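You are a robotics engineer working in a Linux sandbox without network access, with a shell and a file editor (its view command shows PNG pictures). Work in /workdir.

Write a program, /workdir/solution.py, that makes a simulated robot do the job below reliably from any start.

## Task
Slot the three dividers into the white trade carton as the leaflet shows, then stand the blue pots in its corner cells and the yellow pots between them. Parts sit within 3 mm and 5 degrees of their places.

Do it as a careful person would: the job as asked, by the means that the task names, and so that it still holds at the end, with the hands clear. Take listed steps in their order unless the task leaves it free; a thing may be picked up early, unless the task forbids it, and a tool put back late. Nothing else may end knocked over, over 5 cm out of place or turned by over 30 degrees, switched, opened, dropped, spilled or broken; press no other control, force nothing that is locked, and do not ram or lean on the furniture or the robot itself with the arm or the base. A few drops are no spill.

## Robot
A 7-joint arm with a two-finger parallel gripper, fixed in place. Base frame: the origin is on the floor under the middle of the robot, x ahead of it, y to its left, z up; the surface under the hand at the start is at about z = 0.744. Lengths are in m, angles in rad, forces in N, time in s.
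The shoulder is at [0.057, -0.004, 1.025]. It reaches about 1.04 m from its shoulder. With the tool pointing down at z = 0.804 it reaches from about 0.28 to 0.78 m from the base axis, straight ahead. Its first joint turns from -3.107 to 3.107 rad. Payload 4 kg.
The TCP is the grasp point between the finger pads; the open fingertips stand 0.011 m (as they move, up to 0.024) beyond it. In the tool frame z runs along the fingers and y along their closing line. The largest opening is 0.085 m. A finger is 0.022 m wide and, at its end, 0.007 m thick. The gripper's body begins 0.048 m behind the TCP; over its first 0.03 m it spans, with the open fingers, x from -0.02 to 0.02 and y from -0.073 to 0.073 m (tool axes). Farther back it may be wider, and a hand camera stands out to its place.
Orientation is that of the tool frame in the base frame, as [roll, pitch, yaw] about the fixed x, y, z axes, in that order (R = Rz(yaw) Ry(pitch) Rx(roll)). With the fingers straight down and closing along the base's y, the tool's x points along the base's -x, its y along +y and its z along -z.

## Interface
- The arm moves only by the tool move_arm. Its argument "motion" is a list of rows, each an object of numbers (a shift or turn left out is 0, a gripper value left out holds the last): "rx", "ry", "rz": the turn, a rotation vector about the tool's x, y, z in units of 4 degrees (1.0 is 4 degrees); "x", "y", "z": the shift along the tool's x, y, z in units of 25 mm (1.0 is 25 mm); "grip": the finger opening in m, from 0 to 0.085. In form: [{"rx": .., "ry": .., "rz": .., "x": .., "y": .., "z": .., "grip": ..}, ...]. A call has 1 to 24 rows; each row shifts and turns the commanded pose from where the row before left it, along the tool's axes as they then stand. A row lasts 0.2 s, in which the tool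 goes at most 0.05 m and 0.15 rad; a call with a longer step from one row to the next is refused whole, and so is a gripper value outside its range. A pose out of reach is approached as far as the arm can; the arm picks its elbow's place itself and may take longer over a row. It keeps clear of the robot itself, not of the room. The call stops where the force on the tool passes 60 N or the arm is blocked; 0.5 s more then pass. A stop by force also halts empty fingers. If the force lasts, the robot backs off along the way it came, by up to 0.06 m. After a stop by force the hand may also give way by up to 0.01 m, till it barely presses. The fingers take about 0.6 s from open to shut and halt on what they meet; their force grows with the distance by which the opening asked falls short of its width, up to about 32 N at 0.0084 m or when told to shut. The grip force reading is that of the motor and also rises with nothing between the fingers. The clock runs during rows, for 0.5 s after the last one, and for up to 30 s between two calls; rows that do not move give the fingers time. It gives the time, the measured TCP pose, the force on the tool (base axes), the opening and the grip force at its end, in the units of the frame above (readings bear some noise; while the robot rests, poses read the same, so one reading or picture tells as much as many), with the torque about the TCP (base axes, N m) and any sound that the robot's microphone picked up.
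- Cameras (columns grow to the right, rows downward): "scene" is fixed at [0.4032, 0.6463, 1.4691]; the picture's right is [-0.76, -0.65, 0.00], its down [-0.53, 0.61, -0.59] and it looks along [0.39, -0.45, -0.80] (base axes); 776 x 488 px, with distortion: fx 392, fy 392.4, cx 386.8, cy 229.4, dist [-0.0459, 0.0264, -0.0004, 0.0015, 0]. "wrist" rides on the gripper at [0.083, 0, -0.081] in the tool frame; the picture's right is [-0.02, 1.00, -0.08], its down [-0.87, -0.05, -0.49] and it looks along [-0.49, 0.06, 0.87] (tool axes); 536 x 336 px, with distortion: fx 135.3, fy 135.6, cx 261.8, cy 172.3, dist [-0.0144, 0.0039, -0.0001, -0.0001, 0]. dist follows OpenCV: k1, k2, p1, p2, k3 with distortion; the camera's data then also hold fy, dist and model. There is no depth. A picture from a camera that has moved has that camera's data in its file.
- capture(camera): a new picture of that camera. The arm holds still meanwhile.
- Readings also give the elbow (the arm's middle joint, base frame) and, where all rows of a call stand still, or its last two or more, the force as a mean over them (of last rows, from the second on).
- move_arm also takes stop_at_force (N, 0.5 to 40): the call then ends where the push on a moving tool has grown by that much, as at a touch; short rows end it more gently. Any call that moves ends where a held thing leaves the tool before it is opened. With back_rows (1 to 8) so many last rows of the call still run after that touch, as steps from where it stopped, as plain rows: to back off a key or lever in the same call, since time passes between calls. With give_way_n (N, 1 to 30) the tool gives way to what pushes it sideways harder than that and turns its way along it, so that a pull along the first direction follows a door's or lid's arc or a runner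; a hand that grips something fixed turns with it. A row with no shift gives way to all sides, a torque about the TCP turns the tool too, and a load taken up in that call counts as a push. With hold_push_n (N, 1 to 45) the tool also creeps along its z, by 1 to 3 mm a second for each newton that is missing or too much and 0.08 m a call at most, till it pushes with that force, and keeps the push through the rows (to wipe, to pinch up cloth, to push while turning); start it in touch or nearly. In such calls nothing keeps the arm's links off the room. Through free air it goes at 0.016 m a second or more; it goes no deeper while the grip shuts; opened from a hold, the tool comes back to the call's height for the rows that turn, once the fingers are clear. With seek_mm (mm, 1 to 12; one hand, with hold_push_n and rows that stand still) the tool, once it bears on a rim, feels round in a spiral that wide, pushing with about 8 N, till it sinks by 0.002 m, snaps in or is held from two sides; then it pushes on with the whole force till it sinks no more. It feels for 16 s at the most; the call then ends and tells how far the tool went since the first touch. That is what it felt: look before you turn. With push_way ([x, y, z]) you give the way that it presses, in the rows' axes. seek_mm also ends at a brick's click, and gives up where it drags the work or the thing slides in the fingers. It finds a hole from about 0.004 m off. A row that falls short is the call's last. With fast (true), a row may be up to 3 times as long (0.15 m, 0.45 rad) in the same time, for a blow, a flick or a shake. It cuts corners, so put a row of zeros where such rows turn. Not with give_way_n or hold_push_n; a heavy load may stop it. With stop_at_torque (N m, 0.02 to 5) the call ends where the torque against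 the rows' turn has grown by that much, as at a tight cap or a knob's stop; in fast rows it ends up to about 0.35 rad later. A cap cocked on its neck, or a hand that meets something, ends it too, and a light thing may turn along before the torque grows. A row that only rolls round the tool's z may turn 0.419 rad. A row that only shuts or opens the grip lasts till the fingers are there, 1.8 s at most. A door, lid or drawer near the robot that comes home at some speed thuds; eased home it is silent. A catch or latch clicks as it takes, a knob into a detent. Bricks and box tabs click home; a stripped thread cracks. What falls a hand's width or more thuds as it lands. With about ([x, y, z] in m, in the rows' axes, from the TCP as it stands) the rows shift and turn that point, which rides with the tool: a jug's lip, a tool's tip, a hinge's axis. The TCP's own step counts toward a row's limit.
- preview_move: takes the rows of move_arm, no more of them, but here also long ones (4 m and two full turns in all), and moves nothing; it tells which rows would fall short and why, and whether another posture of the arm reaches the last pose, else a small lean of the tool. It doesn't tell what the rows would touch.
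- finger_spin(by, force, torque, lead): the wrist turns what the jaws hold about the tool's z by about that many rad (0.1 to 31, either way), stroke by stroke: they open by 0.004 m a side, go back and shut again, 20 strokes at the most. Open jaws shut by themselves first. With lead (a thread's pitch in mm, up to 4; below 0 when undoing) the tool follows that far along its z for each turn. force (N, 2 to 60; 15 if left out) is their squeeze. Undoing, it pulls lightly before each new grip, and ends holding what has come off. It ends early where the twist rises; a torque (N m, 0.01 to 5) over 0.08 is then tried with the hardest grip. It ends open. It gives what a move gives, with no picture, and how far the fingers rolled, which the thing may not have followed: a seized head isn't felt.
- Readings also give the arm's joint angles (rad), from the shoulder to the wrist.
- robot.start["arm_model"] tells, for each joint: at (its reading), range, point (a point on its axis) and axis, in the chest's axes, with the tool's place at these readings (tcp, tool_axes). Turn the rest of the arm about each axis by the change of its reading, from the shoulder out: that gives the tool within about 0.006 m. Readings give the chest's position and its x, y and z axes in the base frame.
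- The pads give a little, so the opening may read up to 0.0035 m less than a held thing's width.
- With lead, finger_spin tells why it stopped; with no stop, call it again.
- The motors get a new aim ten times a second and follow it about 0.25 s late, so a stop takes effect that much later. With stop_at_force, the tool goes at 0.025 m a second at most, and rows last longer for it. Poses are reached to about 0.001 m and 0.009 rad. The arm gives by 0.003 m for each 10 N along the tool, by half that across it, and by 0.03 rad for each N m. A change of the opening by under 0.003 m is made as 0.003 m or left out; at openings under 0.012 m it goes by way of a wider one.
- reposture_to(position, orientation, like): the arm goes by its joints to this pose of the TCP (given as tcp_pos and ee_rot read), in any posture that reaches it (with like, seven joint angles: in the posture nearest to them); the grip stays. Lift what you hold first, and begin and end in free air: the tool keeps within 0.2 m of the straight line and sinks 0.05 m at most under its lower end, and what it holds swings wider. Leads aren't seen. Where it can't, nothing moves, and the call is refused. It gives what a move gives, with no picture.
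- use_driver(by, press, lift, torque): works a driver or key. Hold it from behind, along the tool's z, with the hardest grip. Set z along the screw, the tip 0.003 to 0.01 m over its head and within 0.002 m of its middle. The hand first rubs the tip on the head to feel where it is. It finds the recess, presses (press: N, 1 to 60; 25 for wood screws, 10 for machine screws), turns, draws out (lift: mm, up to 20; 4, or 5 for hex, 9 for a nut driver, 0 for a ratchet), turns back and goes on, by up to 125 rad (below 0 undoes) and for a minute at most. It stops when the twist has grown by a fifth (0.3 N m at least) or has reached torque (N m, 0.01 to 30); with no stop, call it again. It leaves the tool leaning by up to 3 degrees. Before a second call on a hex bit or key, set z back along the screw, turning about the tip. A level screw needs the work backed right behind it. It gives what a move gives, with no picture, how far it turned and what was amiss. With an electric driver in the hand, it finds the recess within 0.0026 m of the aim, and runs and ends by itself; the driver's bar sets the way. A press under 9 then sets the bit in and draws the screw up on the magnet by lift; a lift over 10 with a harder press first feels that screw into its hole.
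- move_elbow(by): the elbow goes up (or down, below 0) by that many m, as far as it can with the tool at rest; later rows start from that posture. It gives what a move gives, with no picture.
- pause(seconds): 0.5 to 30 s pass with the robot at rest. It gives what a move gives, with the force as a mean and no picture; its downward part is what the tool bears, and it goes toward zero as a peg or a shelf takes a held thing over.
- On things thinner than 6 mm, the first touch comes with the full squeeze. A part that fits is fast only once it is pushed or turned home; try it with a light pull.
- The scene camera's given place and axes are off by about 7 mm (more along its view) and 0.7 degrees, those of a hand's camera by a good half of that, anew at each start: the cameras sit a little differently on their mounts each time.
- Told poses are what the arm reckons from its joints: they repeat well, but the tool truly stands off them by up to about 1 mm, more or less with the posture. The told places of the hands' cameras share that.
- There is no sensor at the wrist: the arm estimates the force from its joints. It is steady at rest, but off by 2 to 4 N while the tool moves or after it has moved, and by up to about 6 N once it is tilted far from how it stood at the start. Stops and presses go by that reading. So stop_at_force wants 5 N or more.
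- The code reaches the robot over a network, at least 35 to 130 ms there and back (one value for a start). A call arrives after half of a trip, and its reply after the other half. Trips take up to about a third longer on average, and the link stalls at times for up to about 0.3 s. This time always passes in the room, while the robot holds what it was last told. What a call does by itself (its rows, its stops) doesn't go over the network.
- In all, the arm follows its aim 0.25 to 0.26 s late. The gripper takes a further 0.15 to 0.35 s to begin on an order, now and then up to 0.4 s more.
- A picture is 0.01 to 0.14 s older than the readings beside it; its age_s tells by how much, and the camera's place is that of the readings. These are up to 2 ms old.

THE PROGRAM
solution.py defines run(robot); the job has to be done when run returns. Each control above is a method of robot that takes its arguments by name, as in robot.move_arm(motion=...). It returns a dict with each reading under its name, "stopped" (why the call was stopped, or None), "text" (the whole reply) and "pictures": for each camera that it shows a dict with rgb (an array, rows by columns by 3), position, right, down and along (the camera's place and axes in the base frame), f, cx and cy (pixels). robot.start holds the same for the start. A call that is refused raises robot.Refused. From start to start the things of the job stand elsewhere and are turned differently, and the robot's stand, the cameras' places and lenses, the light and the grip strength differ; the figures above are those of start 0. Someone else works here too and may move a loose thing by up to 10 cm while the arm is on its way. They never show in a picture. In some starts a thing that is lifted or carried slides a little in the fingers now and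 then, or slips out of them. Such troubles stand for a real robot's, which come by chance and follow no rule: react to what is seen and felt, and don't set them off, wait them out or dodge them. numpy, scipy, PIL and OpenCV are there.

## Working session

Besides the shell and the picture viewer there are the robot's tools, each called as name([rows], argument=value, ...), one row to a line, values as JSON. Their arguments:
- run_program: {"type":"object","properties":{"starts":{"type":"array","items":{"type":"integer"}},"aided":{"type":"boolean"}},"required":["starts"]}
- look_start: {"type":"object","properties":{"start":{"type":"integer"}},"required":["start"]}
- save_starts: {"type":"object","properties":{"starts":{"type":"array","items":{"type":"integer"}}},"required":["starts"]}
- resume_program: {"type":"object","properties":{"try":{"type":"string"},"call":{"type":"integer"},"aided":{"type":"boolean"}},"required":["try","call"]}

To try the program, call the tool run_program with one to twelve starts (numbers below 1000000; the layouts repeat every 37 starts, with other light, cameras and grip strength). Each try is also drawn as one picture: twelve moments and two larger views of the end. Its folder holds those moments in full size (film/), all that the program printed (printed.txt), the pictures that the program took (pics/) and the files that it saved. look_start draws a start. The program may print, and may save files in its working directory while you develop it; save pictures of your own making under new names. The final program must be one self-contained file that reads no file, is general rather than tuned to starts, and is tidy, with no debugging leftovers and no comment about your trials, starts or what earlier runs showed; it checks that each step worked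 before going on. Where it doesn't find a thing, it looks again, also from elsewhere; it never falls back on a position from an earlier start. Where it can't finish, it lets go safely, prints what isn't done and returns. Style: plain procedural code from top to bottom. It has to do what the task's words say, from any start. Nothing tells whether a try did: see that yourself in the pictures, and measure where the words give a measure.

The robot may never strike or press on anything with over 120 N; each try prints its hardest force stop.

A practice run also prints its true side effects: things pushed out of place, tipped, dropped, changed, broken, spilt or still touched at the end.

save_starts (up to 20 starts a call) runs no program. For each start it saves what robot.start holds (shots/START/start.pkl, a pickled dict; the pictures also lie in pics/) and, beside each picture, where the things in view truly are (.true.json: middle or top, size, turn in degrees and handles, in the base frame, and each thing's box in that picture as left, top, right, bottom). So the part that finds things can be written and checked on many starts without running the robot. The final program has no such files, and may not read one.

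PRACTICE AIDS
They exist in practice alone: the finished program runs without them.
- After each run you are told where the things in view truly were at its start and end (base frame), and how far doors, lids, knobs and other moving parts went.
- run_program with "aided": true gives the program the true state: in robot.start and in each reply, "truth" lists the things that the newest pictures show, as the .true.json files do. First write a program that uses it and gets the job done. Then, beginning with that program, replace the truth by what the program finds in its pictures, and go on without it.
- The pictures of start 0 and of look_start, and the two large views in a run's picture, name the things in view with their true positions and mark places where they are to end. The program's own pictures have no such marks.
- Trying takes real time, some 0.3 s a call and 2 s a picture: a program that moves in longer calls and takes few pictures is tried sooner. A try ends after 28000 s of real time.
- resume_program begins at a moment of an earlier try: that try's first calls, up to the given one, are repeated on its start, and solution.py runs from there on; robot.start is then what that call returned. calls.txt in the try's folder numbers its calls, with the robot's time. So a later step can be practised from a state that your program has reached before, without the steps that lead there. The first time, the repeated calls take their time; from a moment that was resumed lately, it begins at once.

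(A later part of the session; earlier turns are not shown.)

View /workdir/dev/c.png

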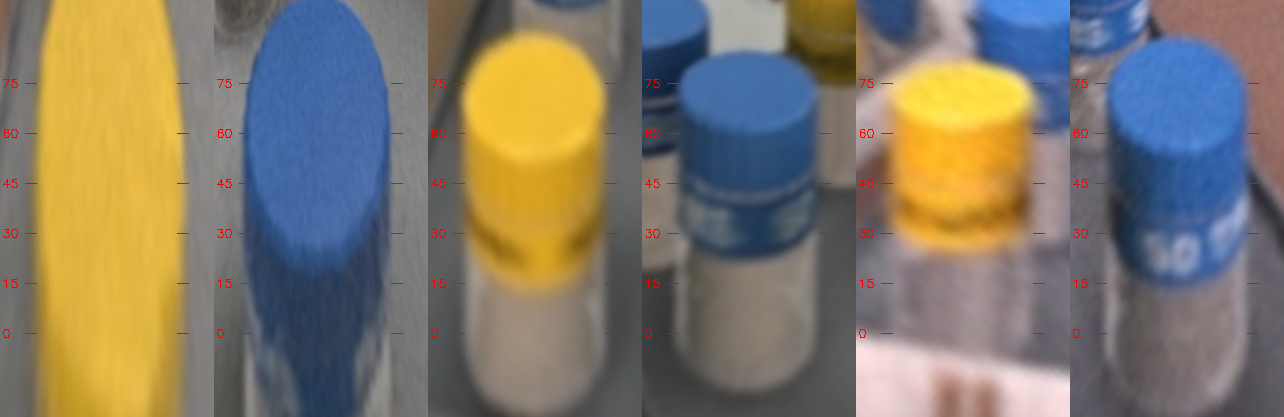

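```bash
cd /workdir/dev; wc -l p*.py; cat p1_core.py
```

```text
  346 p1_core.py
  194 p2_find.py
  192 p3_move.py
  334 p4_task.py
 1066 total
"""Packs the trade carton: three slotted dividers, then two yellow and four blue pots.

Everything is found by fitting edge models of the parts to the hand camera's pictures.
Poses are 4 x 4 matrices, lengths are in m, and sizes are those of a kit of scale 1.
"""
import functools
import itertools
from types import SimpleNamespace

import cv2
import numpy as np
from scipy.ndimage import gaussian_filter1d
from scipy.spatial.transform import Rotation

CARTON = np.array([0.156, 0.105, 0.056])
BLOCK = np.array([0.1733, 0.106, 0.0193])
CARD = 0.003
RIM = 0.0028
FLOOR = 0.004
DEPTH = CARTON[2] - FLOOR
CELL = 0.051
RIB = np.array([0.0055, 0.0053, 0.054])
RIB_GAP = 0.004
LENGTHS = (0.1483, 0.0972, 0.0972)
DIVIDER_HEIGHT = 0.05
SLOT_WIDTH = 0.0032
SLOT_MOUTH = 0.007
GROOVE_PITCH = 0.0385
GROOVE_WIDTH = 0.004
GROOVE_FLOOR = 0.0075
GROOVE_PLAY = [0.001, 0.0005, 0, 0.02, 0, 0.005]
SLOT_PLAY = [0.0005, 0.0005, 0.001, 0.01, 0.003, 0.05]
NUDGE = [0.003, 0.003, 0, 0, 0, 0.03]
TRAY_FLOOR = 0.004
POT_RADIUS = 0.0212
POT_HEIGHT = 0.075
LABEL_FOOT = 0.045
POT_COLOURS = {(u, v): "blue" if u else "yellow" for u in (0, -1, 1) for v in (-0.5, 0.5)}
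WIDE_OPEN = 0.085
UP = np.array([0.0, 0.0, 1.0])
SHOULDER = np.array([0.06, 0.0, 1.025])
HAND_LENGTH = 0.3095
ARM_REACH = 0.729
NOMINAL_TABLE = 0.744
TRAVEL_HEIGHT = 0.19
PINCH = 0.013
PINCH_DEPTHS = (0.017, 0.012, 0.012)
ARM_JITTER = np.array([0.0004, 0.0004, 0.0004, 0.001, 0.001, 0.001])
MAP_STEP = 0.002
MAP_BORDER = 56
TRUST = 3.0
MIX = np.array([[0.58, 0.58, 0.58], [1.4, 0, -1.4], [0.8, -1.6, 0.8]])


# ---------------------------------------------------------------- geometry

def frame(shift=(0, 0, 0), turn=(0, 0, 0)):
    pose = np.eye(4)
    pose[:3, :3] = cv2.Rodrigues(np.array(turn, float))[0]
    pose[:3, 3] = shift
    return pose


def standing(x, y, z, yaw=0.0):
    return frame((x, y, z), (0, 0, yaw))


def raised(pose, height):
    return frame(UP * height) @ pose


def apply(pose, points):
    return np.asarray(points) @ pose[:3, :3].T + pose[:3, 3]


def scaled(pose, scale):
    return pose @ np.diag([scale, scale, scale, 1.0])


def angle_of(pose):
    return Rotation.from_matrix(pose[:3, :3]).magnitude()


def wrap(angle, lowest=-np.pi, period=2 * np.pi):
    return (angle - lowest) % period + lowest


def fingertip(opening):
    """How far the fingertips stand beyond the TCP."""
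    return float(np.interp(opening, [0, 0.025, 0.045, 0.065, 0.085], [0.0243, 0.0237, 0.0215, 0.0175, 0.011]))


# ---------------------------------------------------------------- shapes
# A shape holds solid boxes, which hide what is behind them, and sample points on its edges.
# An edge row is: point, tangent, the normals of its two faces, the widths of those faces, and its polarity:
# 1 where what lies beyond the edge is less blue than the part, -1 where it is bluer, 0 where that is not known.

def box_edges(low, high, step=0.003):
    low, high, axes, rows = np.array(low), np.array(high), np.eye(3), []
    size = high - low
    for along, a, b in ((0, 2, 1), (1, 2, 0), (2, 0, 1)):
        count = max(1, int(round(size[along] / step)) - 1)
        for side_a, side_b, k in itertools.product((-1, 1), (-1, 1), range(count)):
            point = (low + high + axes[a] * size * side_a + axes[b] * size * side_b) / 2
            point[along] = low[along] + size[along] * (k + 1) / (count + 1)
            rows.append([*point, *axes[along], *axes[a] * side_a, *axes[b] * side_b, size[b], size[a], 0])
    return np.array(rows)


def carton_shape():
    x, y, z = CARTON * [0.5, 0.5, 1]
    outer = box_edges((-x, -y, 0), (x, y, z))
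    outer[outer[:, 8] > 0, 12] = CARD
    inner = box_edges((RIM - x, RIM - y, FLOOR), (x - RIM, y - RIM, z))
    inner = inner[inner[:, 8] > 0]
    inner[:, 9:12] *= -1
    inner[:, 12] = CARD
    outer[:, 14] = inner[:, 14] = 1
    boxes, edges = [[(-x, -y, 0), (x, y, FLOOR)]], [outer, inner]
    for end in (-1, 1):
        boxes.append(np.sort([(end * x, -y, 0), (end * (x - CARD), y, z)], axis=0))
        boxes.append(np.sort([(-x, end * y, 0), (x, end * (y - CARD), z)], axis=0))
        for side in (-1, 1):
            rib = np.sort([(end * (x - CARD), side * RIB_GAP / 2, FLOOR),
                           (end * (x - CARD - RIB[0]), side * (RIB_GAP / 2 + RIB[1]), RIB[2])], axis=0)
            boxes.append(rib)
            top, upright = box_edges(*rib, step=0.001), box_edges(*rib)
            edges += [top[top[:, 8] > 0], upright[upright[:, 5] > 0]]
    return {"boxes": np.array(boxes), "edges": np.vstack(edges)}


def block_shape():
    box = [BLOCK * [-0.5, -0.5, 0], BLOCK * [0.5, 0.5, 1]]
    edges = [box_edges(*box)]
    for index, length in enumerate(LENGTHS):
        middle = GROOVE_PITCH * (1 - index)
        groove = box_edges((-length / 2, middle - GROOVE_WIDTH / 2, GROOVE_FLOOR), (length / 2, middle + GROOVE_WIDTH / 2, BLOCK[2]))
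        groove = groove[(groove[:, 8] > 0) & (groove[:, 3] > 0)]
        groove[:, 9:12] *= -1
        groove[:, 14] = 1
        edges.append(groove)
    return {"boxes": np.array([box]), "edges": np.vstack(edges)}


def divider_shape(index):
    """The origin is the middle of the lower edge. The long divider is slotted from above, a short one from below."""
    half = LENGTHS[index] / 2
    box = [(-half, -CARD / 2, 0), (half, CARD / 2, DIVIDER_HEIGHT)]
    edges = box_edges(*box)
    for middle, way in ((-CELL / 2, 1), (CELL / 2, 1)) if index == 0 else ((0.0, -1),):
        slot = box_edges(*np.sort([(middle - SLOT_WIDTH / 2, -CARD / 2, DIVIDER_HEIGHT / 2),
                                   (middle + SLOT_WIDTH / 2, CARD / 2, DIVIDER_HEIGHT * (0.5 + 0.45 * way))], axis=0), step=0.002)
        mouth = (edges[:, 8] == way) & (abs(edges[:, 0] - middle) < SLOT_MOUTH * 0.7)
        slot[:, 6:9] *= -1
        edges = np.vstack([edges[~mouth], slot[slot[:, 5] > 0]])
    return {"boxes": np.array([box]), "edges": edges}


def pot_shape(eye, whole=False):
    """The outline of a pot's lid, or of the whole pot, depends on the eye's place, given in the pot's frame."""
    rows = []
    for angle in np.linspace(0, 2 * np.pi, 48, endpoint=False):
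        out, along = np.array([np.cos(angle), np.sin(angle), 0]), (-np.sin(angle), np.cos(angle), 0)
        for height, face in ((POT_HEIGHT, UP), (LABEL_FOOT, out), (0, -UP))[:3 if whole else 1]:
            rows.append([*(out * POT_RADIUS + UP * height), *along, *face, *out, 2 * POT_RADIUS, 0.02, 0])
    graze = np.arccos(min(1.0, POT_RADIUS / max(np.hypot(eye[0], eye[1]), 1e-6)))
    for side, drop in itertools.product((-1, 1) if graze > 0.5 else (), np.arange(0.002, 0.072 if whole else 0.018, 0.003)):
        angle = np.arctan2(eye[1], eye[0]) + side * graze
        out, near, far = (np.array([np.cos(angle + side * d), np.sin(angle + side * d), 0]) for d in (0, -0.78, 0.78))
        rows.append([*(out * POT_RADIUS + UP * (POT_HEIGHT - drop)), *UP, *near, *far, POT_RADIUS, POT_RADIUS, 0])
    corners = [POT_RADIUS * np.array([np.cos(a), np.sin(a), 0]) for a in np.radians([15, 35, 55, 75])]
    return {"boxes": np.array([[-c * 0.99, c * 0.99 + UP * POT_HEIGHT] for c in corners]), "edges": np.array(rows)}


@functools.lru_cache
def gripper_shape(opening):
    """The boxes cover the linkage generously; the edges are those of the two pads."""
    tip, inner = fingertip(opening), opening / 2 - 0.0005
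    finger = [[(-0.013, inner, tip - 0.04), (0.013, inner + 0.0095, tip + 0.002)],
              [(-0.016, inner + 0.004, tip - 0.055), (0.016, inner + 0.018, tip - 0.014)],
              [(-0.022, min(inner, 0.006), -0.09), (0.022, inner + 0.018, tip - 0.038)],
              [(-0.017, inner, -0.09), (0.017, inner + 0.036, tip - 0.036)],
              [(-0.017, inner, -0.09), (0.017, 0.075, tip - 0.055)]]
    boxes = [np.sort(np.array(box) * [1, side, 1], axis=0) for box in finger for side in (-1, 1)]
    edges = []
    for side in (-1, 1):
        pad = box_edges(*np.sort([(-0.011, side * opening / 2, tip - 0.03), (0.011, side * (opening / 2 + 0.0063), tip)], axis=0), step=0.0015)
        ahead, outer, at_tip = pad[:, 0] > 0, abs(pad[:, 1]) > opening / 2 + 0.006, pad[:, 8] > 0
        edges.append(pad[at_tip | (pad[:, 5] > 0) & np.where(ahead, outer & (pad[:, 2] > tip - 0.007), ~outer)])
    return {"boxes": np.array(boxes), "edges": np.vstack(edges)}


SHAPES = {"carton": carton_shape(), "block": block_shape(), 0: divider_shape(0), 1: divider_shape(1), 2: divider_shape(2)}


def hidden(boxes, eye, points):
    """Tells for each point whether a box lies between it and the eye."""
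    low, high, covered = boxes[:, 0] + 0.00002 - eye, boxes[:, 1] - 0.00002 - eye, []
    for ray in np.array_split(points - eye, 1 + len(points) // 5000):
        ray = np.where(abs(ray) < 1e-9, 1e-9, ray)[:, None, :]
        first, second = low / ray, high / ray
        enter, leave = np.minimum(first, second).max(2), np.maximum(first, second).min(2)
        covered.append(((enter < leave) & (enter < 0.998) & (leave > 0)).any(1))
    return np.concatenate(covered)


# ---------------------------------------------------------------- pictures

def make_view(picture, opening):
    axes = Rotation.from_matrix(np.array([picture["right"], picture["down"], picture["along"]]).T)
    return {"image": np.asarray(picture["rgb"], np.float32),
            "camera": frame(picture["position"], axes.as_rotvec()),
            "focal": np.array([picture["f"], picture.get("fy", picture["f"])]),
            "centre": np.array([picture["cx"], picture["cy"]]),
            "dist": np.array(picture.get("dist", np.zeros(5)), float),
            "opening": opening}


def project(view, points):
    """Pixels of points given in the camera's frame; what lies far outside its cone goes off the picture."""
    depth = np.maximum(points[..., 2], 1e-6)
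    x, y = points[..., 0] / depth, points[..., 1] / depth
    r2 = x * x + y * y
    outside = r2 > 1.5 * np.sum((view["centre"] / view["focal"]) ** 2)
    r2 = np.where(outside, 0, r2)
    k1, k2, p1, p2, k3 = view["dist"]
    gain = 1 + r2 * (k1 + r2 * (k2 + r2 * k3))
    bent = np.stack([x * gain + 2 * p1 * x * y + p2 * (r2 + 2 * x * x),
                     y * gain + 2 * p2 * x * y + p1 * (r2 + 2 * y * y)], -1)
    return np.where(outside[..., None], -1000.0, bent * view["focal"] + view["centre"])


def within(view, pixels, margin):
    rows, columns = view["image"].shape[:2]
    return ((pixels >= margin) & (pixels <= np.array([columns, rows]) - 1 - margin)).all(-1)


def colours(view, pixels):
    return cv2.remap(view["image"], pixels.astype(np.float32), None, cv2.INTER_CUBIC, borderMode=cv2.BORDER_REPLICATE)


def visible_edges(view, parts, name):
    """Points, tangents and outward image normals of the edges of one part that the view shows clearly.

    parts maps the name of everything in the view to its pose in the camera's frame.
    """
    backs = {other: np.linalg.inv(pose) for other, pose in parts.items()}
    shapes = {other: gripper_shape(view["opening"]) if other == "gripper" else
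              SHAPES[other] if other in SHAPES else pot_shape(backs[other][:3, 3]) for other in parts}
    edges, pose = shapes[name]["edges"], parts[name]
    sight = backs[name][:3, 3] - edges[:, :3]
    facing = np.stack([np.sum(sight * edges[:, 6:9], 1) > 0, np.sum(sight * edges[:, 9:12], 1) > 0], 1)
    edges, facing = edges[facing.any(1)], facing[facing.any(1)]
    points = apply(pose, edges[:, :3])
    pixels = project(view, points)
    tangent = project(view, apply(pose, edges[:, :3] + 0.001 * edges[:, 3:6])) - pixels
    density = np.linalg.norm(tangent, axis=1)
    normal = tangent[:, ::-1] * [-1, 1] / (density[:, None] + 1e-9)
    widths = np.stack([np.sum((project(view, apply(pose, edges[:, :3] - edges[:, n:n + 3] * edges[:, w, None])) - pixels) * normal, 1)
                       for n, w in ((9, 12), (6, 13))], 1)
    normal *= -np.sign(np.where(facing[:, 0], widths[:, 0], widths[:, 1]))[:, None]
    crease = facing.all(1)
    keep = within(view, pixels, 4) & (density > 0.15) & (~crease | (abs(widths).min(1) > 2.5))
    for other in parts if name != "gripper" else ():
        keep &= ~hidden(shapes[other]["boxes"], backs[other][:3, 3], apply(backs[other], points))
        for side in (-3, 3) if other != name else ():
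            beside = points + np.c_[normal * side / view["focal"] * points[:, 2:], np.zeros(len(points))]
            keep &= ~hidden(shapes[other]["boxes"], backs[other][:3, 3], apply(backs[other], beside * 0.95))
    polarity = np.where(crease, 0, -1) if name in range(3) and "carton" in parts else edges[:, 14]
    return {"points": edges[keep, :3], "pixels": pixels[keep], "normal": normal[keep], "crease": crease[keep],
            "weight": np.minimum(density[keep], 1.0), "polarity": polarity[keep]}


def match_edges(view, model, reach):
    """Looks along each normal for the picture's edge; gives its offset in pixels, its strength and its rise in brightness."""
    offsets = np.arange(-reach - 2, reach + 2.01, 0.5)
    line = model["pixels"][:, None] + offsets[:, None] * model["normal"][:, None]
    tangent = (model["normal"][:, ::-1] * [-1, 1])[:, None]
    profile = sum(colours(view, line + side * tangent) for side in (-1, 0, 1)) / 3
    change = gaussian_filter1d(profile @ MIX.T, 1.2, axis=1, order=1, mode="nearest") * 2
    slope = np.linalg.norm(change, axis=2)
    before, middle, after = slope[:, 3:-5], slope[:, 4:-4], slope[:, 5:-3]
    peaks = np.where((middle >= before) & (middle > after), middle, 0)
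    wrong_way = model["polarity"][:, None] * (profile[:, 6:-2, 2] - profile[:, 2:-6, 2]) > 0
    best = np.argmax(peaks * np.where(wrong_way, 0.1, 1) * np.exp(-(offsets[4:-4] / reach) ** 2), axis=1)
    before, middle, after, strength, rise = (a[np.arange(len(best)), best] for a in (before, middle, after, peaks, change[:, 4:-4, 0]))
    fraction = np.clip(0.5 * (after - before) / np.maximum(2 * middle - before - after, 1e-6), -0.5, 0.5)
    return offsets[4:-4][best] + 0.5 * fraction, strength, np.tanh(rise / 40)


def fit(views, unknowns, layout, names, reaches=(5, 3, 2, 2)):
    """Adjusts unknowns (name: first guess and its spread) until the named parts' edges lie on the pictures' edges.

    layout(values, k) gives the poses of all parts in the frame of view k's camera.
    "glare" is how many pixels a bright face spills over its edge.
    Returns the values and, for each named part, the share of its edges that were found.
    """
    unknowns = {"glare": (0.0, 0.1), **unknowns}
    keys = list(unknowns)
    guess = np.concatenate([np.atleast_1d(unknowns[key][0]) for key in keys]).astype(float)
    spread = np.concatenate([np.ones(np.size(unknowns[key][0])) * unknowns[key][1] for key in keys])
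    cuts = np.cumsum([np.size(unknowns[key][0]) for key in keys])[:-1]

    def unpack(x):
        return dict(zip(keys, np.split(guess + x * spread, cuts)))

    def misfit(x, matches):
        values = unpack(x)
        parts = [layout(values, k) for k in range(len(views))]
        return np.concatenate([np.sum((project(views[k], apply(parts[k][name], m["points"])) - m["found"]) * m["normal"], 1)
                               - values["glare"] * m["rise"] for k, name, m in matches])

    x = np.zeros(len(guess))
    for reach in reaches:
        matches = []
        for k, view in enumerate(views):
            parts = layout(unpack(x), k)
            for name in (name for name in names if name in parts):
                model = visible_edges(view, parts, name)
                if len(model["points"]):
                    offset, model["strength"], model["rise"] = match_edges(view, model, reach)
                    model["found"] = model["pixels"] + offset[:, None] * model["normal"]
                    matches.append((k, name, model))
        if not matches:
            return unpack(x), {name: 0.0 for name in names}
        trust = TRUST * np.concatenate([m["weight"] * np.where(m["crease"], 0.4, 1) * np.clip(m["strength"] / 15, 0, 1) ** 2
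                                for _, _, m in matches])
        error = misfit(x, matches)
        slopes = np.stack([(misfit(x + 0.01 * axis, matches) - error) / 0.01 for axis in np.eye(len(x))], 1)
        step = np.zeros(len(x))
        for width in (1.0, 0.6, 0.4, 0.25, 0.25):
            weight = trust / (1 + ((error + slopes @ step) / (width * reach)) ** 2) ** 1.5
            normal = slopes.T @ (slopes * weight[:, None]) + np.eye(len(x))
            step = np.linalg.solve(normal, -slopes.T @ (weight * error) - x)
        x += step
    tally = {name: [(0.0, 0.0)] for name in names}
    for match in matches:
        _, name, model = match
        model["error"] = misfit(x, [match])
        tally[name].append((model["weight"] @ ((abs(model["error"]) < 0.8) & (model["strength"] > 5)), model["weight"].sum()))
    fit.last = matches; fit.sd = dict(zip(keys, np.split(np.sqrt(np.diag(np.linalg.inv(normal))) * spread, cuts))); fit.tally = tally  # DEV
    shares = {}
    for name in names:
        found, total = np.array(tally[name]).T
        shares[name] = min(found.sum() / (total.sum() + 5), np.min((found + 3) / (total + 3)) + 0.2)
    return unpack(x), shares
```

```bash
cd /workdir/dev; cat p2_find.py
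```

```text
# ---------------------------------------------------------------- finding things

def refine(job, views, poses, spreads, reaches=(6, 4, 3, 2, 2)):
    """Fits the parts named in spreads, which tells how far each may shift and turn in its own axes.

    What is held has its pose in the tool's frame, all else in the base frame.
    Until the job is gauged, the camera's mount and the kit's scale are fitted too.
    """
    def state(values):
        gauge = values.get("gauge", np.zeros(7))
        moved = {name: pose @ frame(values[name][:3], values[name][3:]) if name in spreads else pose for name, pose in poses.items()}
        return SimpleNamespace(poses=moved, mount=frame(gauge[:3]) @ job.mount @ frame(turn=gauge[3:6]), scale=job.scale + gauge[6])

    def layout(values, k):
        now, jitter = state(values), values["view", k]
        from_tool = np.linalg.inv(now.mount)
        from_base = from_tool @ np.linalg.inv(views[k]["tool"] @ frame(jitter[:3], jitter[3:]))
        parts = {name: (from_tool if name == job.held else from_base) @ scaled(pose, now.scale) for name, pose in now.poses.items()}
        return {"gripper": from_tool, **parts}

    unknowns = {name: (np.zeros(6), np.array(spread)) for name, spread in spreads.items()}
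    unknowns.update({("view", k): (np.zeros(6), ARM_JITTER) for k in range(len(views))})
    names = list(spreads)
    if not job.gauged:
        unknowns["gauge"] = (np.zeros(7), np.array([0.004, 0.004, 0.004, 0.007, 0.007, 0.007, 0.03]))
        names.append("gripper")
    values, shares = fit(views, unknowns, layout, names, reaches)
    return SimpleNamespace(shares=shares, **vars(state(values)))


def settle(job, views, poses, spreads):
    """The best of three fits, which look for the edges near by, farther off and far off."""
    results = [refine(job, views, poses, spreads, reaches) for reaches in ((2, 2, 2), (6, 4, 3, 2), (14, 10, 6, 3, 2))]
    return max(results, key=lambda result: sum(result.shares.values()))


def sample(job, view, points):
    """Colours at a grid of points in the base frame, and whether the view shows them past the gripper."""
    camera = view["tool"] @ job.mount
    pixels = project(view, apply(np.linalg.inv(camera), points))
    covered = hidden(gripper_shape(view["opening"])["boxes"], job.mount[:3, 3], apply(np.linalg.inv(view["tool"]), points.reshape(-1, 3)))
    return colours(view, pixels), within(view, pixels, 3) & ~covered.reshape(points.shape[:2])


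def edge_maps(job, views, grid):
    """For each of 18 directions, how clearly the views show an edge across that direction near each point of the grid."""
    total, count = np.zeros((18, *grid.shape[:2]), np.float32), np.zeros(grid.shape[:2], np.float32)
    for view in views:
        image, shown = sample(job, view, grid)
        image = cv2.GaussianBlur((image @ MIX.T).astype(np.float32), (0, 0), 0.8)
        first, second = np.gradient(image, axis=(0, 1))
        plus, cross = np.sum(first ** 2 - second ** 2, 2), np.sum(2 * first * second, 2)
        power = np.sum(first ** 2 + second ** 2, 2) + 1e-3
        for k in range(18):
            agreement = np.maximum((plus * np.cos(k * np.pi / 9) + cross * np.sin(k * np.pi / 9)) / power, 0) ** 4
            total[k] += cv2.dilate((agreement * power / (power + 40)).astype(np.float32), np.ones((3, 3))) * shown
        count += shown
    return total / np.maximum(count, 1)


def scan(job, views, around, radius, earlier=()):
    """Edge maps of the square round a place, made on demand for each height; edges that earlier views show are left out."""
    ticks = np.arange(-int(radius / MAP_STEP) - MAP_BORDER, int(radius / MAP_STEP) + MAP_BORDER + 1) * MAP_STEP
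    x, y = np.meshgrid(around[0] + ticks, around[1] + ticks, indexing="ij")

    @functools.cache
    def layer(height):
        grid = np.dstack([x, y, np.full_like(x, job.table + height)])
        return np.maximum(edge_maps(job, views, grid) - 0.7 * edge_maps(job, earlier, grid), 0)

    inner = np.s_[MAP_BORDER:-MAP_BORDER, MAP_BORDER:-MAP_BORDER]
    return SimpleNamespace(x=x[inner], y=y[inner], layer=layer)


def search(job, maps, edges, stances, count, layer_step=0.0005):
    """The poses at which the fairly level edges of a part match the maps best; a stance is a pose over a point of the table."""
    size = len(maps.x)
    best, chosen = np.zeros((size, size), np.float32), np.zeros((size, size), int)
    for number, stance in enumerate(stances):
        points, tangents = apply(scaled(stance, job.scale), edges[:, :3]), edges[:, 3:6] @ stance[:3, :3].T
        cells = np.rint(points / [MAP_STEP, MAP_STEP, layer_step]).astype(int) + [MAP_BORDER, MAP_BORDER, 0]
        directions = np.rint(np.arctan2(tangents[:, 0], -tangents[:, 1]) * 18 / np.pi).astype(int) % 18
        score = np.zeros_like(best)
        for (i, j, k), direction in zip(cells, directions):
            score += maps.layer(k * layer_step)[direction, i:i + size, j:j + size]
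        chosen[score > best] = number
        best = np.maximum(best, score)
    poses = []
    search.scores = []  # DEV
    for _ in range(count):
        i, j = np.unravel_index(best.argmax(), best.shape)
        search.scores.append(best[i, j] / len(edges))  # DEV
        poses.append(standing(maps.x[i, j], maps.y[i, j], job.table) @ stances[chosen[i, j]])
        cv2.circle(best, (int(j), int(i)), 15, 0, -1)
    return poses


def turns(degrees, stance=np.eye(4)):
    return [standing(0, 0, 0, yaw) @ stance for yaw in np.radians(np.arange(0, degrees, 4))]


def top_edges(shape, every):
    return shape["edges"][shape["edges"][:, 8] > 0][::every]


def tint(job, views, pose, points):
    """The median colour at points of a part, scaled to a mean of 1."""
    samples = [sample(job, view, apply(scaled(pose, job.scale), points)[None]) for view in views]
    seen = np.vstack([colour[shown] for colour, shown in samples])
    return np.median(seen / np.maximum(seen.mean(1, keepdims=True), 1), 0) if len(seen) else np.ones(3)


def find_carton(job, views, around, radius):
    """The carton's pose, or None."""
    rim = box_edges(CARTON * [-0.49, -0.49, 0], CARTON * [0.49, 0.49, 1], step=0.008)
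    best, best_share = None, 0.55
    for pose in search(job, scan(job, views, around, radius), rim[rim[:, 8] > 0], turns(180), 5):
        if job.carton is not None and pose[:3, 0] @ job.carton[:3, 0] < 0:
            pose = pose @ standing(0, 0, 0, np.pi)
        result = refine(job, views, packed(job, pose), {"carton": [0.005, 0.005, 0.0005 if job.gauged else 0.01, 0, 0, 0.05]})
        print("  carton?", np.round(pose[:2, 3], 3), result.shares, result.scale)  # DEV
        if result.shares["carton"] > best_share and abs(result.scale - 1) < 0.12:
            best, best_share = result.poses["carton"], result.shares["carton"]
    return best


def find_block(job, views, around, radius):
    """The pose of the wooden block that holds the dividers, or None."""
    tops = [top_edges(SHAPES[1], 6) + np.r_[0, GROOVE_PITCH * k, GROOVE_FLOOR, np.zeros(12)] for k in (-1, 0, 1)]
    face = top_edges(SHAPES["block"], 3)
    outline = np.vstack([face[face[:, 14] == 0], face[face[:, 14] > 0][::2]] + ([] if job.inside else tops))
    best, best_share = None, 0.66
    for pose in search(job, scan(job, views, around, radius), outline, turns(180), 8):
        red, _, blue = tint(job, views, pose, outline[:, :3] * [0.7, 0.7, 1])
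        if red - blue > 0.12:
            result = refine(job, views, stocked(job, views, pose), {"block": [0.005, 0.005, 0.0005, 0, 0, 0.05]}, (4, 3, 2, 2))
            print("  block?", np.round(pose[:2, 3], 3), round(red - blue, 2), round(result.shares["block"], 2))  # DEV
            if result.shares["block"] > best_share:
                best, best_share = result.poses["block"], result.shares["block"]
    return best


def stocked(job, views, block):
    """The poses of the block and of the dividers that belong in its grooves. The long groove is told by its ends."""
    def roughness(pose):
        x, y = np.meshgrid(np.r_[-73:-62:2, 63:74:2] * 0.001, GROOVE_PITCH + np.arange(-6, 7) * 0.001)
        points = apply(scaled(pose, job.scale), np.dstack([x, y, np.full_like(x, BLOCK[2])]))
        patches = [sample(job, view, points) for view in views]
        return np.mean(np.concatenate([[0]] + [abs(np.diff(colour.mean(2), axis=0))[shown[1:] & shown[:-1]] for colour, shown in patches]))

    block = max(block, block @ standing(0, 0, 0, np.pi), key=roughness)
    return {"block": block, **{index: block @ frame(np.array([0, GROOVE_PITCH * (1 - index), GROOVE_FLOOR]) * job.scale)
                               for index in range(3) if index not in job.inside}}


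def pot_colour(job, views, pose):
    lid = [(0.011 * np.cos(a), 0.011 * np.sin(a), POT_HEIGHT) for a in np.arange(8) * np.pi / 4]
    red, green, blue = tint(job, views, pose, lid)
    pot_colour.last = np.round([red, green, blue], 2)  # DEV
    return "blue" if blue - red > 0.25 else "yellow" if min(red, green) - blue > 0.2 else None


def find_pots(job, views, around, radius):
    """Colour and pose of each pot that stands outside the carton."""
    pots = []
    for pose in search(job, scan(job, views, around, radius), pot_shape(UP)["edges"][::2], [frame(UP * TRAY_FLOOR)], 16):
        colour = pot_colour(job, views, pose)
        if colour and not over_carton(job, pose):
            result = refine(job, views, {"pot": pose}, {"pot": [0.004, 0.004, 0.001, 0, 0, 0]}, (4, 3, 2))
            print("  pot?", colour, pot_colour.last, np.round(result.poses["pot"][:3, 3] - UP * job.table, 4), round(result.shares["pot"], 2))  # DEV
            if result.shares["pot"] > 0.6 and abs(result.poses["pot"][2, 3] - pose[2, 3]) < 0.008:
                pots.append((colour, result.poses["pot"]))
    return pots


def over_carton(job, pose):
    return (abs(apply(np.linalg.inv(job.carton), pose[:3, 3])[:2]) < CARTON[:2] * job.scale / 2).all()


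def packed(job, carton):
    """The poses of the carton, of what is in it and of what the hand holds."""
    poses = {"carton": carton, **{name: carton @ pose for name, pose in job.inside.items()}}
    return poses if job.held is None else {**poses, job.held: job.in_hand}


def seat(job, name):
    """Where a divider (named by its number) or a pot (named by its cell) belongs, in the carton's frame."""
    if name in range(3):
        u, v, yaw = (0, 0, 0) if name == 0 else (name - 1.5, 0, np.pi / 2)
    else:
        u, v, yaw = *name, 0
    return standing(*np.array([u * CELL, v * CELL, FLOOR]) * job.scale, yaw)
```

```bash
cd /workdir/dev; cat p3_move.py
```

```text
# ---------------------------------------------------------------- moving

class Setback(Exception):
    """A step did not work out; it may be tried again."""


def hand(yaw, pitch=0.0, roll=0.0):
    """Fingers down; at yaw 0 the camera is on the side of -x."""
    return standing(0, 0, 0, yaw) @ np.diag([-1.0, 1, -1, 1]) @ frame(turn=(roll, pitch, 0))


def tool_pose(reading):
    return frame(reading["tcp_pos"], Rotation.from_euler("xyz", reading["ee_rot"]).as_rotvec())


def bearing(point):
    return np.arctan2(point[1] - SHOULDER[1], point[0] - SHOULDER[0])


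def lean_and_yaw(pose):
    """Splits a tool's turn into a lean and a yaw; the yaw is counted the way round that the last joint can go."""
    axis = np.cross(-UP, pose[:3, 2])
    lean = axis / np.sinc(np.arctan2(np.linalg.norm(axis), -pose[2, 2]) / np.pi)
    upright, ahead = frame(turn=-lean) @ pose, bearing(pose[:3, 3])
    return lean, ahead + wrap(np.arctan2(-upright[1, 0], -upright[0, 0]) - ahead, np.radians(-345))


def wrist_distance(pose):
    return np.linalg.norm(apply(pose, (0, 0, -HAND_LENGTH)) - SHOULDER)


def strain(pose):
    """0 for a pose that is within reach and clear of the last joint's stop; about 1 more for each mm or degree beyond."""
    twist = np.degrees(lean_and_yaw(pose)[1] - bearing(pose[:3, 3]))
    return 1000 * max(0.0, wrist_distance(pose) - ARM_REACH) + max(0.0, twist + 15, -315 - twist)


def reachable(pose):
    """Leans the tool outward about its TCP as far as is needed to reach the pose."""
    ahead = bearing(pose[:3, 3])
    lean = frame(pose[:3, 3], 0.01 * np.array([np.sin(ahead), -np.cos(ahead), 0])) @ frame(-pose[:3, 3])
    for _ in range(70):
        if wrist_distance(raised(pose, 0.01)) > ARM_REACH:
            pose = lean @ pose
    return pose


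def follow(job, path, grip=None, **options):
    """Takes the tool through the poses; tells whether it got to the end."""
    rows = []
    for before, after in zip([tool_pose(job.reading)] + path, path):
        step = np.linalg.inv(before) @ after
        numbers = np.r_[step[:3, 3] / 0.025, Rotation.from_matrix(step[:3, :3]).as_rotvec(degrees=True) / 4]
        rows.append(dict(zip(("x", "y", "z", "rx", "ry", "rz"), numbers.tolist())))
    if grip is not None:
        rows[0]["grip"] = float(grip)
    for first in range(0, len(rows), 24):
        job.reading = job.robot.move_arm(motion=rows[first:first + 24], **options)
        check_hold(job)
        if job.reading["stopped"] or "out of reach" in job.reading["text"]:
            return False
    return True


def move(job, goal, step=0.04, **options):
    """Goes straight to a pose, in rows no longer than step; tells whether it got there."""
    start = tool_pose(job.reading)
    (lean, yaw), (last_lean, last_yaw) = lean_and_yaw(start), lean_and_yaw(goal)
    shift = goal[:3, 3] - start[:3, 3]
    count = 1 + int(max(np.linalg.norm(shift) / step, (abs(last_yaw - yaw) + np.linalg.norm(last_lean - lean)) / 0.14))
    path = [frame(start[:3, 3] + f * shift, lean + f * (last_lean - lean)) @ hand(yaw + f * (last_yaw - yaw))
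            for f in np.arange(1, count + 1) / count]
    return follow(job, path, **options)


def move_freely(job, goal, **options):
    """A move through free air, which has to arrive."""
    for _ in range(3):
        move(job, goal, **options)
        miss = np.linalg.inv(goal) @ tool_pose(job.reading)
        if np.linalg.norm(miss[:3, 3]) < 0.006 and angle_of(miss) < 0.05:
            return
        if job.reading["stopped"] and "left the tool" not in job.reading["stopped"]:
            break
    raise Setback("the arm does not get to its place")


def rise(job):
    here = tool_pose(job.reading)
    if here[2, 3] < job.table + TRAVEL_HEIGHT - 0.01:
        move_freely(job, reachable(raised(here, job.table + TRAVEL_HEIGHT - here[2, 3])), step=0.02)


def travel(job, goal, grip=None):
    """Goes to a pose; unless it lies right above or below, by way of a height that clears everything on the bench."""
    here = tool_pose(job.reading)
    if np.linalg.norm((goal - here)[:2, 3]) > 0.015 or angle_of(np.linalg.inv(here) @ goal) > 0.3:
        rise(job)
        if goal[2, 3] < job.table + TRAVEL_HEIGHT - 0.01:
            move_freely(job, reachable(raised(goal, job.table + TRAVEL_HEIGHT - goal[2, 3])), grip=grip)
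    move_freely(job, reachable(goal), grip=grip)


def set_grip(job, opening):
    job.reading = job.robot.move_arm(motion=[{"grip": float(opening)}])


def check_hold(job):
    if job.held is not None:
        width = CARD if job.held in range(3) else 2 * POT_RADIUS * job.scale
        if not max(0.0012, width - 0.006) < job.reading["grip_width"] < width + 0.003:
            job.held = None
            raise Setback("the part is not in the fingers")


# ---------------------------------------------------------------- looking

def look(job):
    view = make_view(job.robot.capture(camera="wrist")["pictures"]["wrist"], job.reading["grip_width"])
    view["tool"] = view["camera"] @ np.linalg.inv(job.told_mount)
    return view


def look_at(job, place, twist, distance, pitch=0.0, roll=0.0):
    """A view of a place at the height of the carton's rim; twist is the hand's yaw from the arm's bearing, in degrees."""
    target = frame((place[0], place[1], job.table + CARTON[2])) @ hand(bearing(place) + np.radians(twist), pitch, roll)
    goal = reachable(target @ frame(-job.mount[:3, 3] - distance * np.array([-0.2, 0, 0.98])))
    move_freely(job, goal, grip=WIDE_OPEN if job.held is None else None)
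    return look(job)


def survey(job, sweep):
    """Views of the whole bench from high up; each sweep looks from other places."""
    views = []
    here = tool_pose(job.reading)
    move_freely(job, reachable(raised(here, job.table + 0.3 - here[2, 3])))
    for ahead in np.radians([-5, 15, 35]) + (0, 0.15, -0.15)[sweep % 3]:
        spot = SHOULDER[:2] + (0.52, 0.46, 0.56)[sweep % 3] * np.array([np.cos(ahead), np.sin(ahead)])
        move_freely(job, frame((*spot, job.table + 0.3)) @ hand(ahead - 0.3, -0.25), grip=WIDE_OPEN if job.held is None else None)
        views.append(look(job))
    return views


def seek(job, what, find, place):
    """Finds something from two close views of its last known place, or else by a survey of the bench.

    find(views, around, radius) gives its pose, or None.
    """
    rise(job)
    for sweep in range(4):
        if place is not None:
            pose = find([look_at(job, place, -30 - 20 * sweep, 0.24, roll=0.15), look_at(job, place, -120 - 20 * sweep, 0.22)], place, 0.16)
            if pose is not None and np.linalg.norm(pose[:2, 3] - place[:2]) < 0.06:
                return pose
        if place is None or pose is None:
            pose = find(survey(job, sweep), (0.55, 0.15), 0.55)
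        place = None if pose is None else pose[:3, 3]
    raise Setback(f"{what} is not to be seen")


def gauge(job):
    """Finds the carton and looks at it from all round, for the table's height, the kit's scale and the camera's mount."""
    carton = seek(job, "the carton", functools.partial(find_carton, job), None)
    views = [look_at(job, carton[:3, 3], *stance) for stance in
             ((-190, 0.18), (-145, 0.2, 0.3), (-100, 0.16), (-40, 0.2, 0, -0.35), (-30, 0.2, 0, 0.35), (-20, 0.26))]
    result = refine(job, views, {"carton": carton}, {"carton": [0.01, 0.01, 0.01, 0, 0, 0.1]}, (10, 7, 4, 3, 2, 2))
    print("gauge", result.shares, result.scale, result.poses["carton"][:3, 3])  # DEV
    if result.shares["carton"] < 0.65:
        raise Setback("the views of the carton do not agree")
    job.carton, job.mount, job.scale, job.gauged = result.poses["carton"], result.mount, result.scale, True
    job.table = job.carton[2, 3]


def track_carton(job, view, spreads):
    """Notes where the carton, and what else is named in spreads, is now; gives the shares of their edges that were found."""
    result = settle(job, [view], packed(job, job.carton), {"carton": NUDGE})
    if result.shares["carton"] < 0.6:
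        job.carton = seek(job, "the carton", functools.partial(find_carton, job), job.carton[:3, 3])
        raise Setback("the carton does not stay in place")
    if spreads:
        result = settle(job, [view], packed(job, result.poses["carton"]), {"carton": [0.001, 0.001, 0, 0, 0, 0.01], **spreads})
    print("track", {k: round(float(v), 2) for k, v in result.shares.items()}, np.round((result.poses["carton"] - job.carton)[:2, 3] * 1000, 2))  # DEV
    job.carton = result.poses["carton"]
    for name in spreads:
        if name == job.held:
            print("in hand", np.round(job.in_hand[:3, 3] * 1000, 2), np.round(result.poses[job.held][:3, 3] * 1000, 2))  # DEV
            job.in_hand = result.poses[name]
        else:
            job.inside[name] = np.linalg.inv(job.carton) @ result.poses[name]
    return result.shares
```

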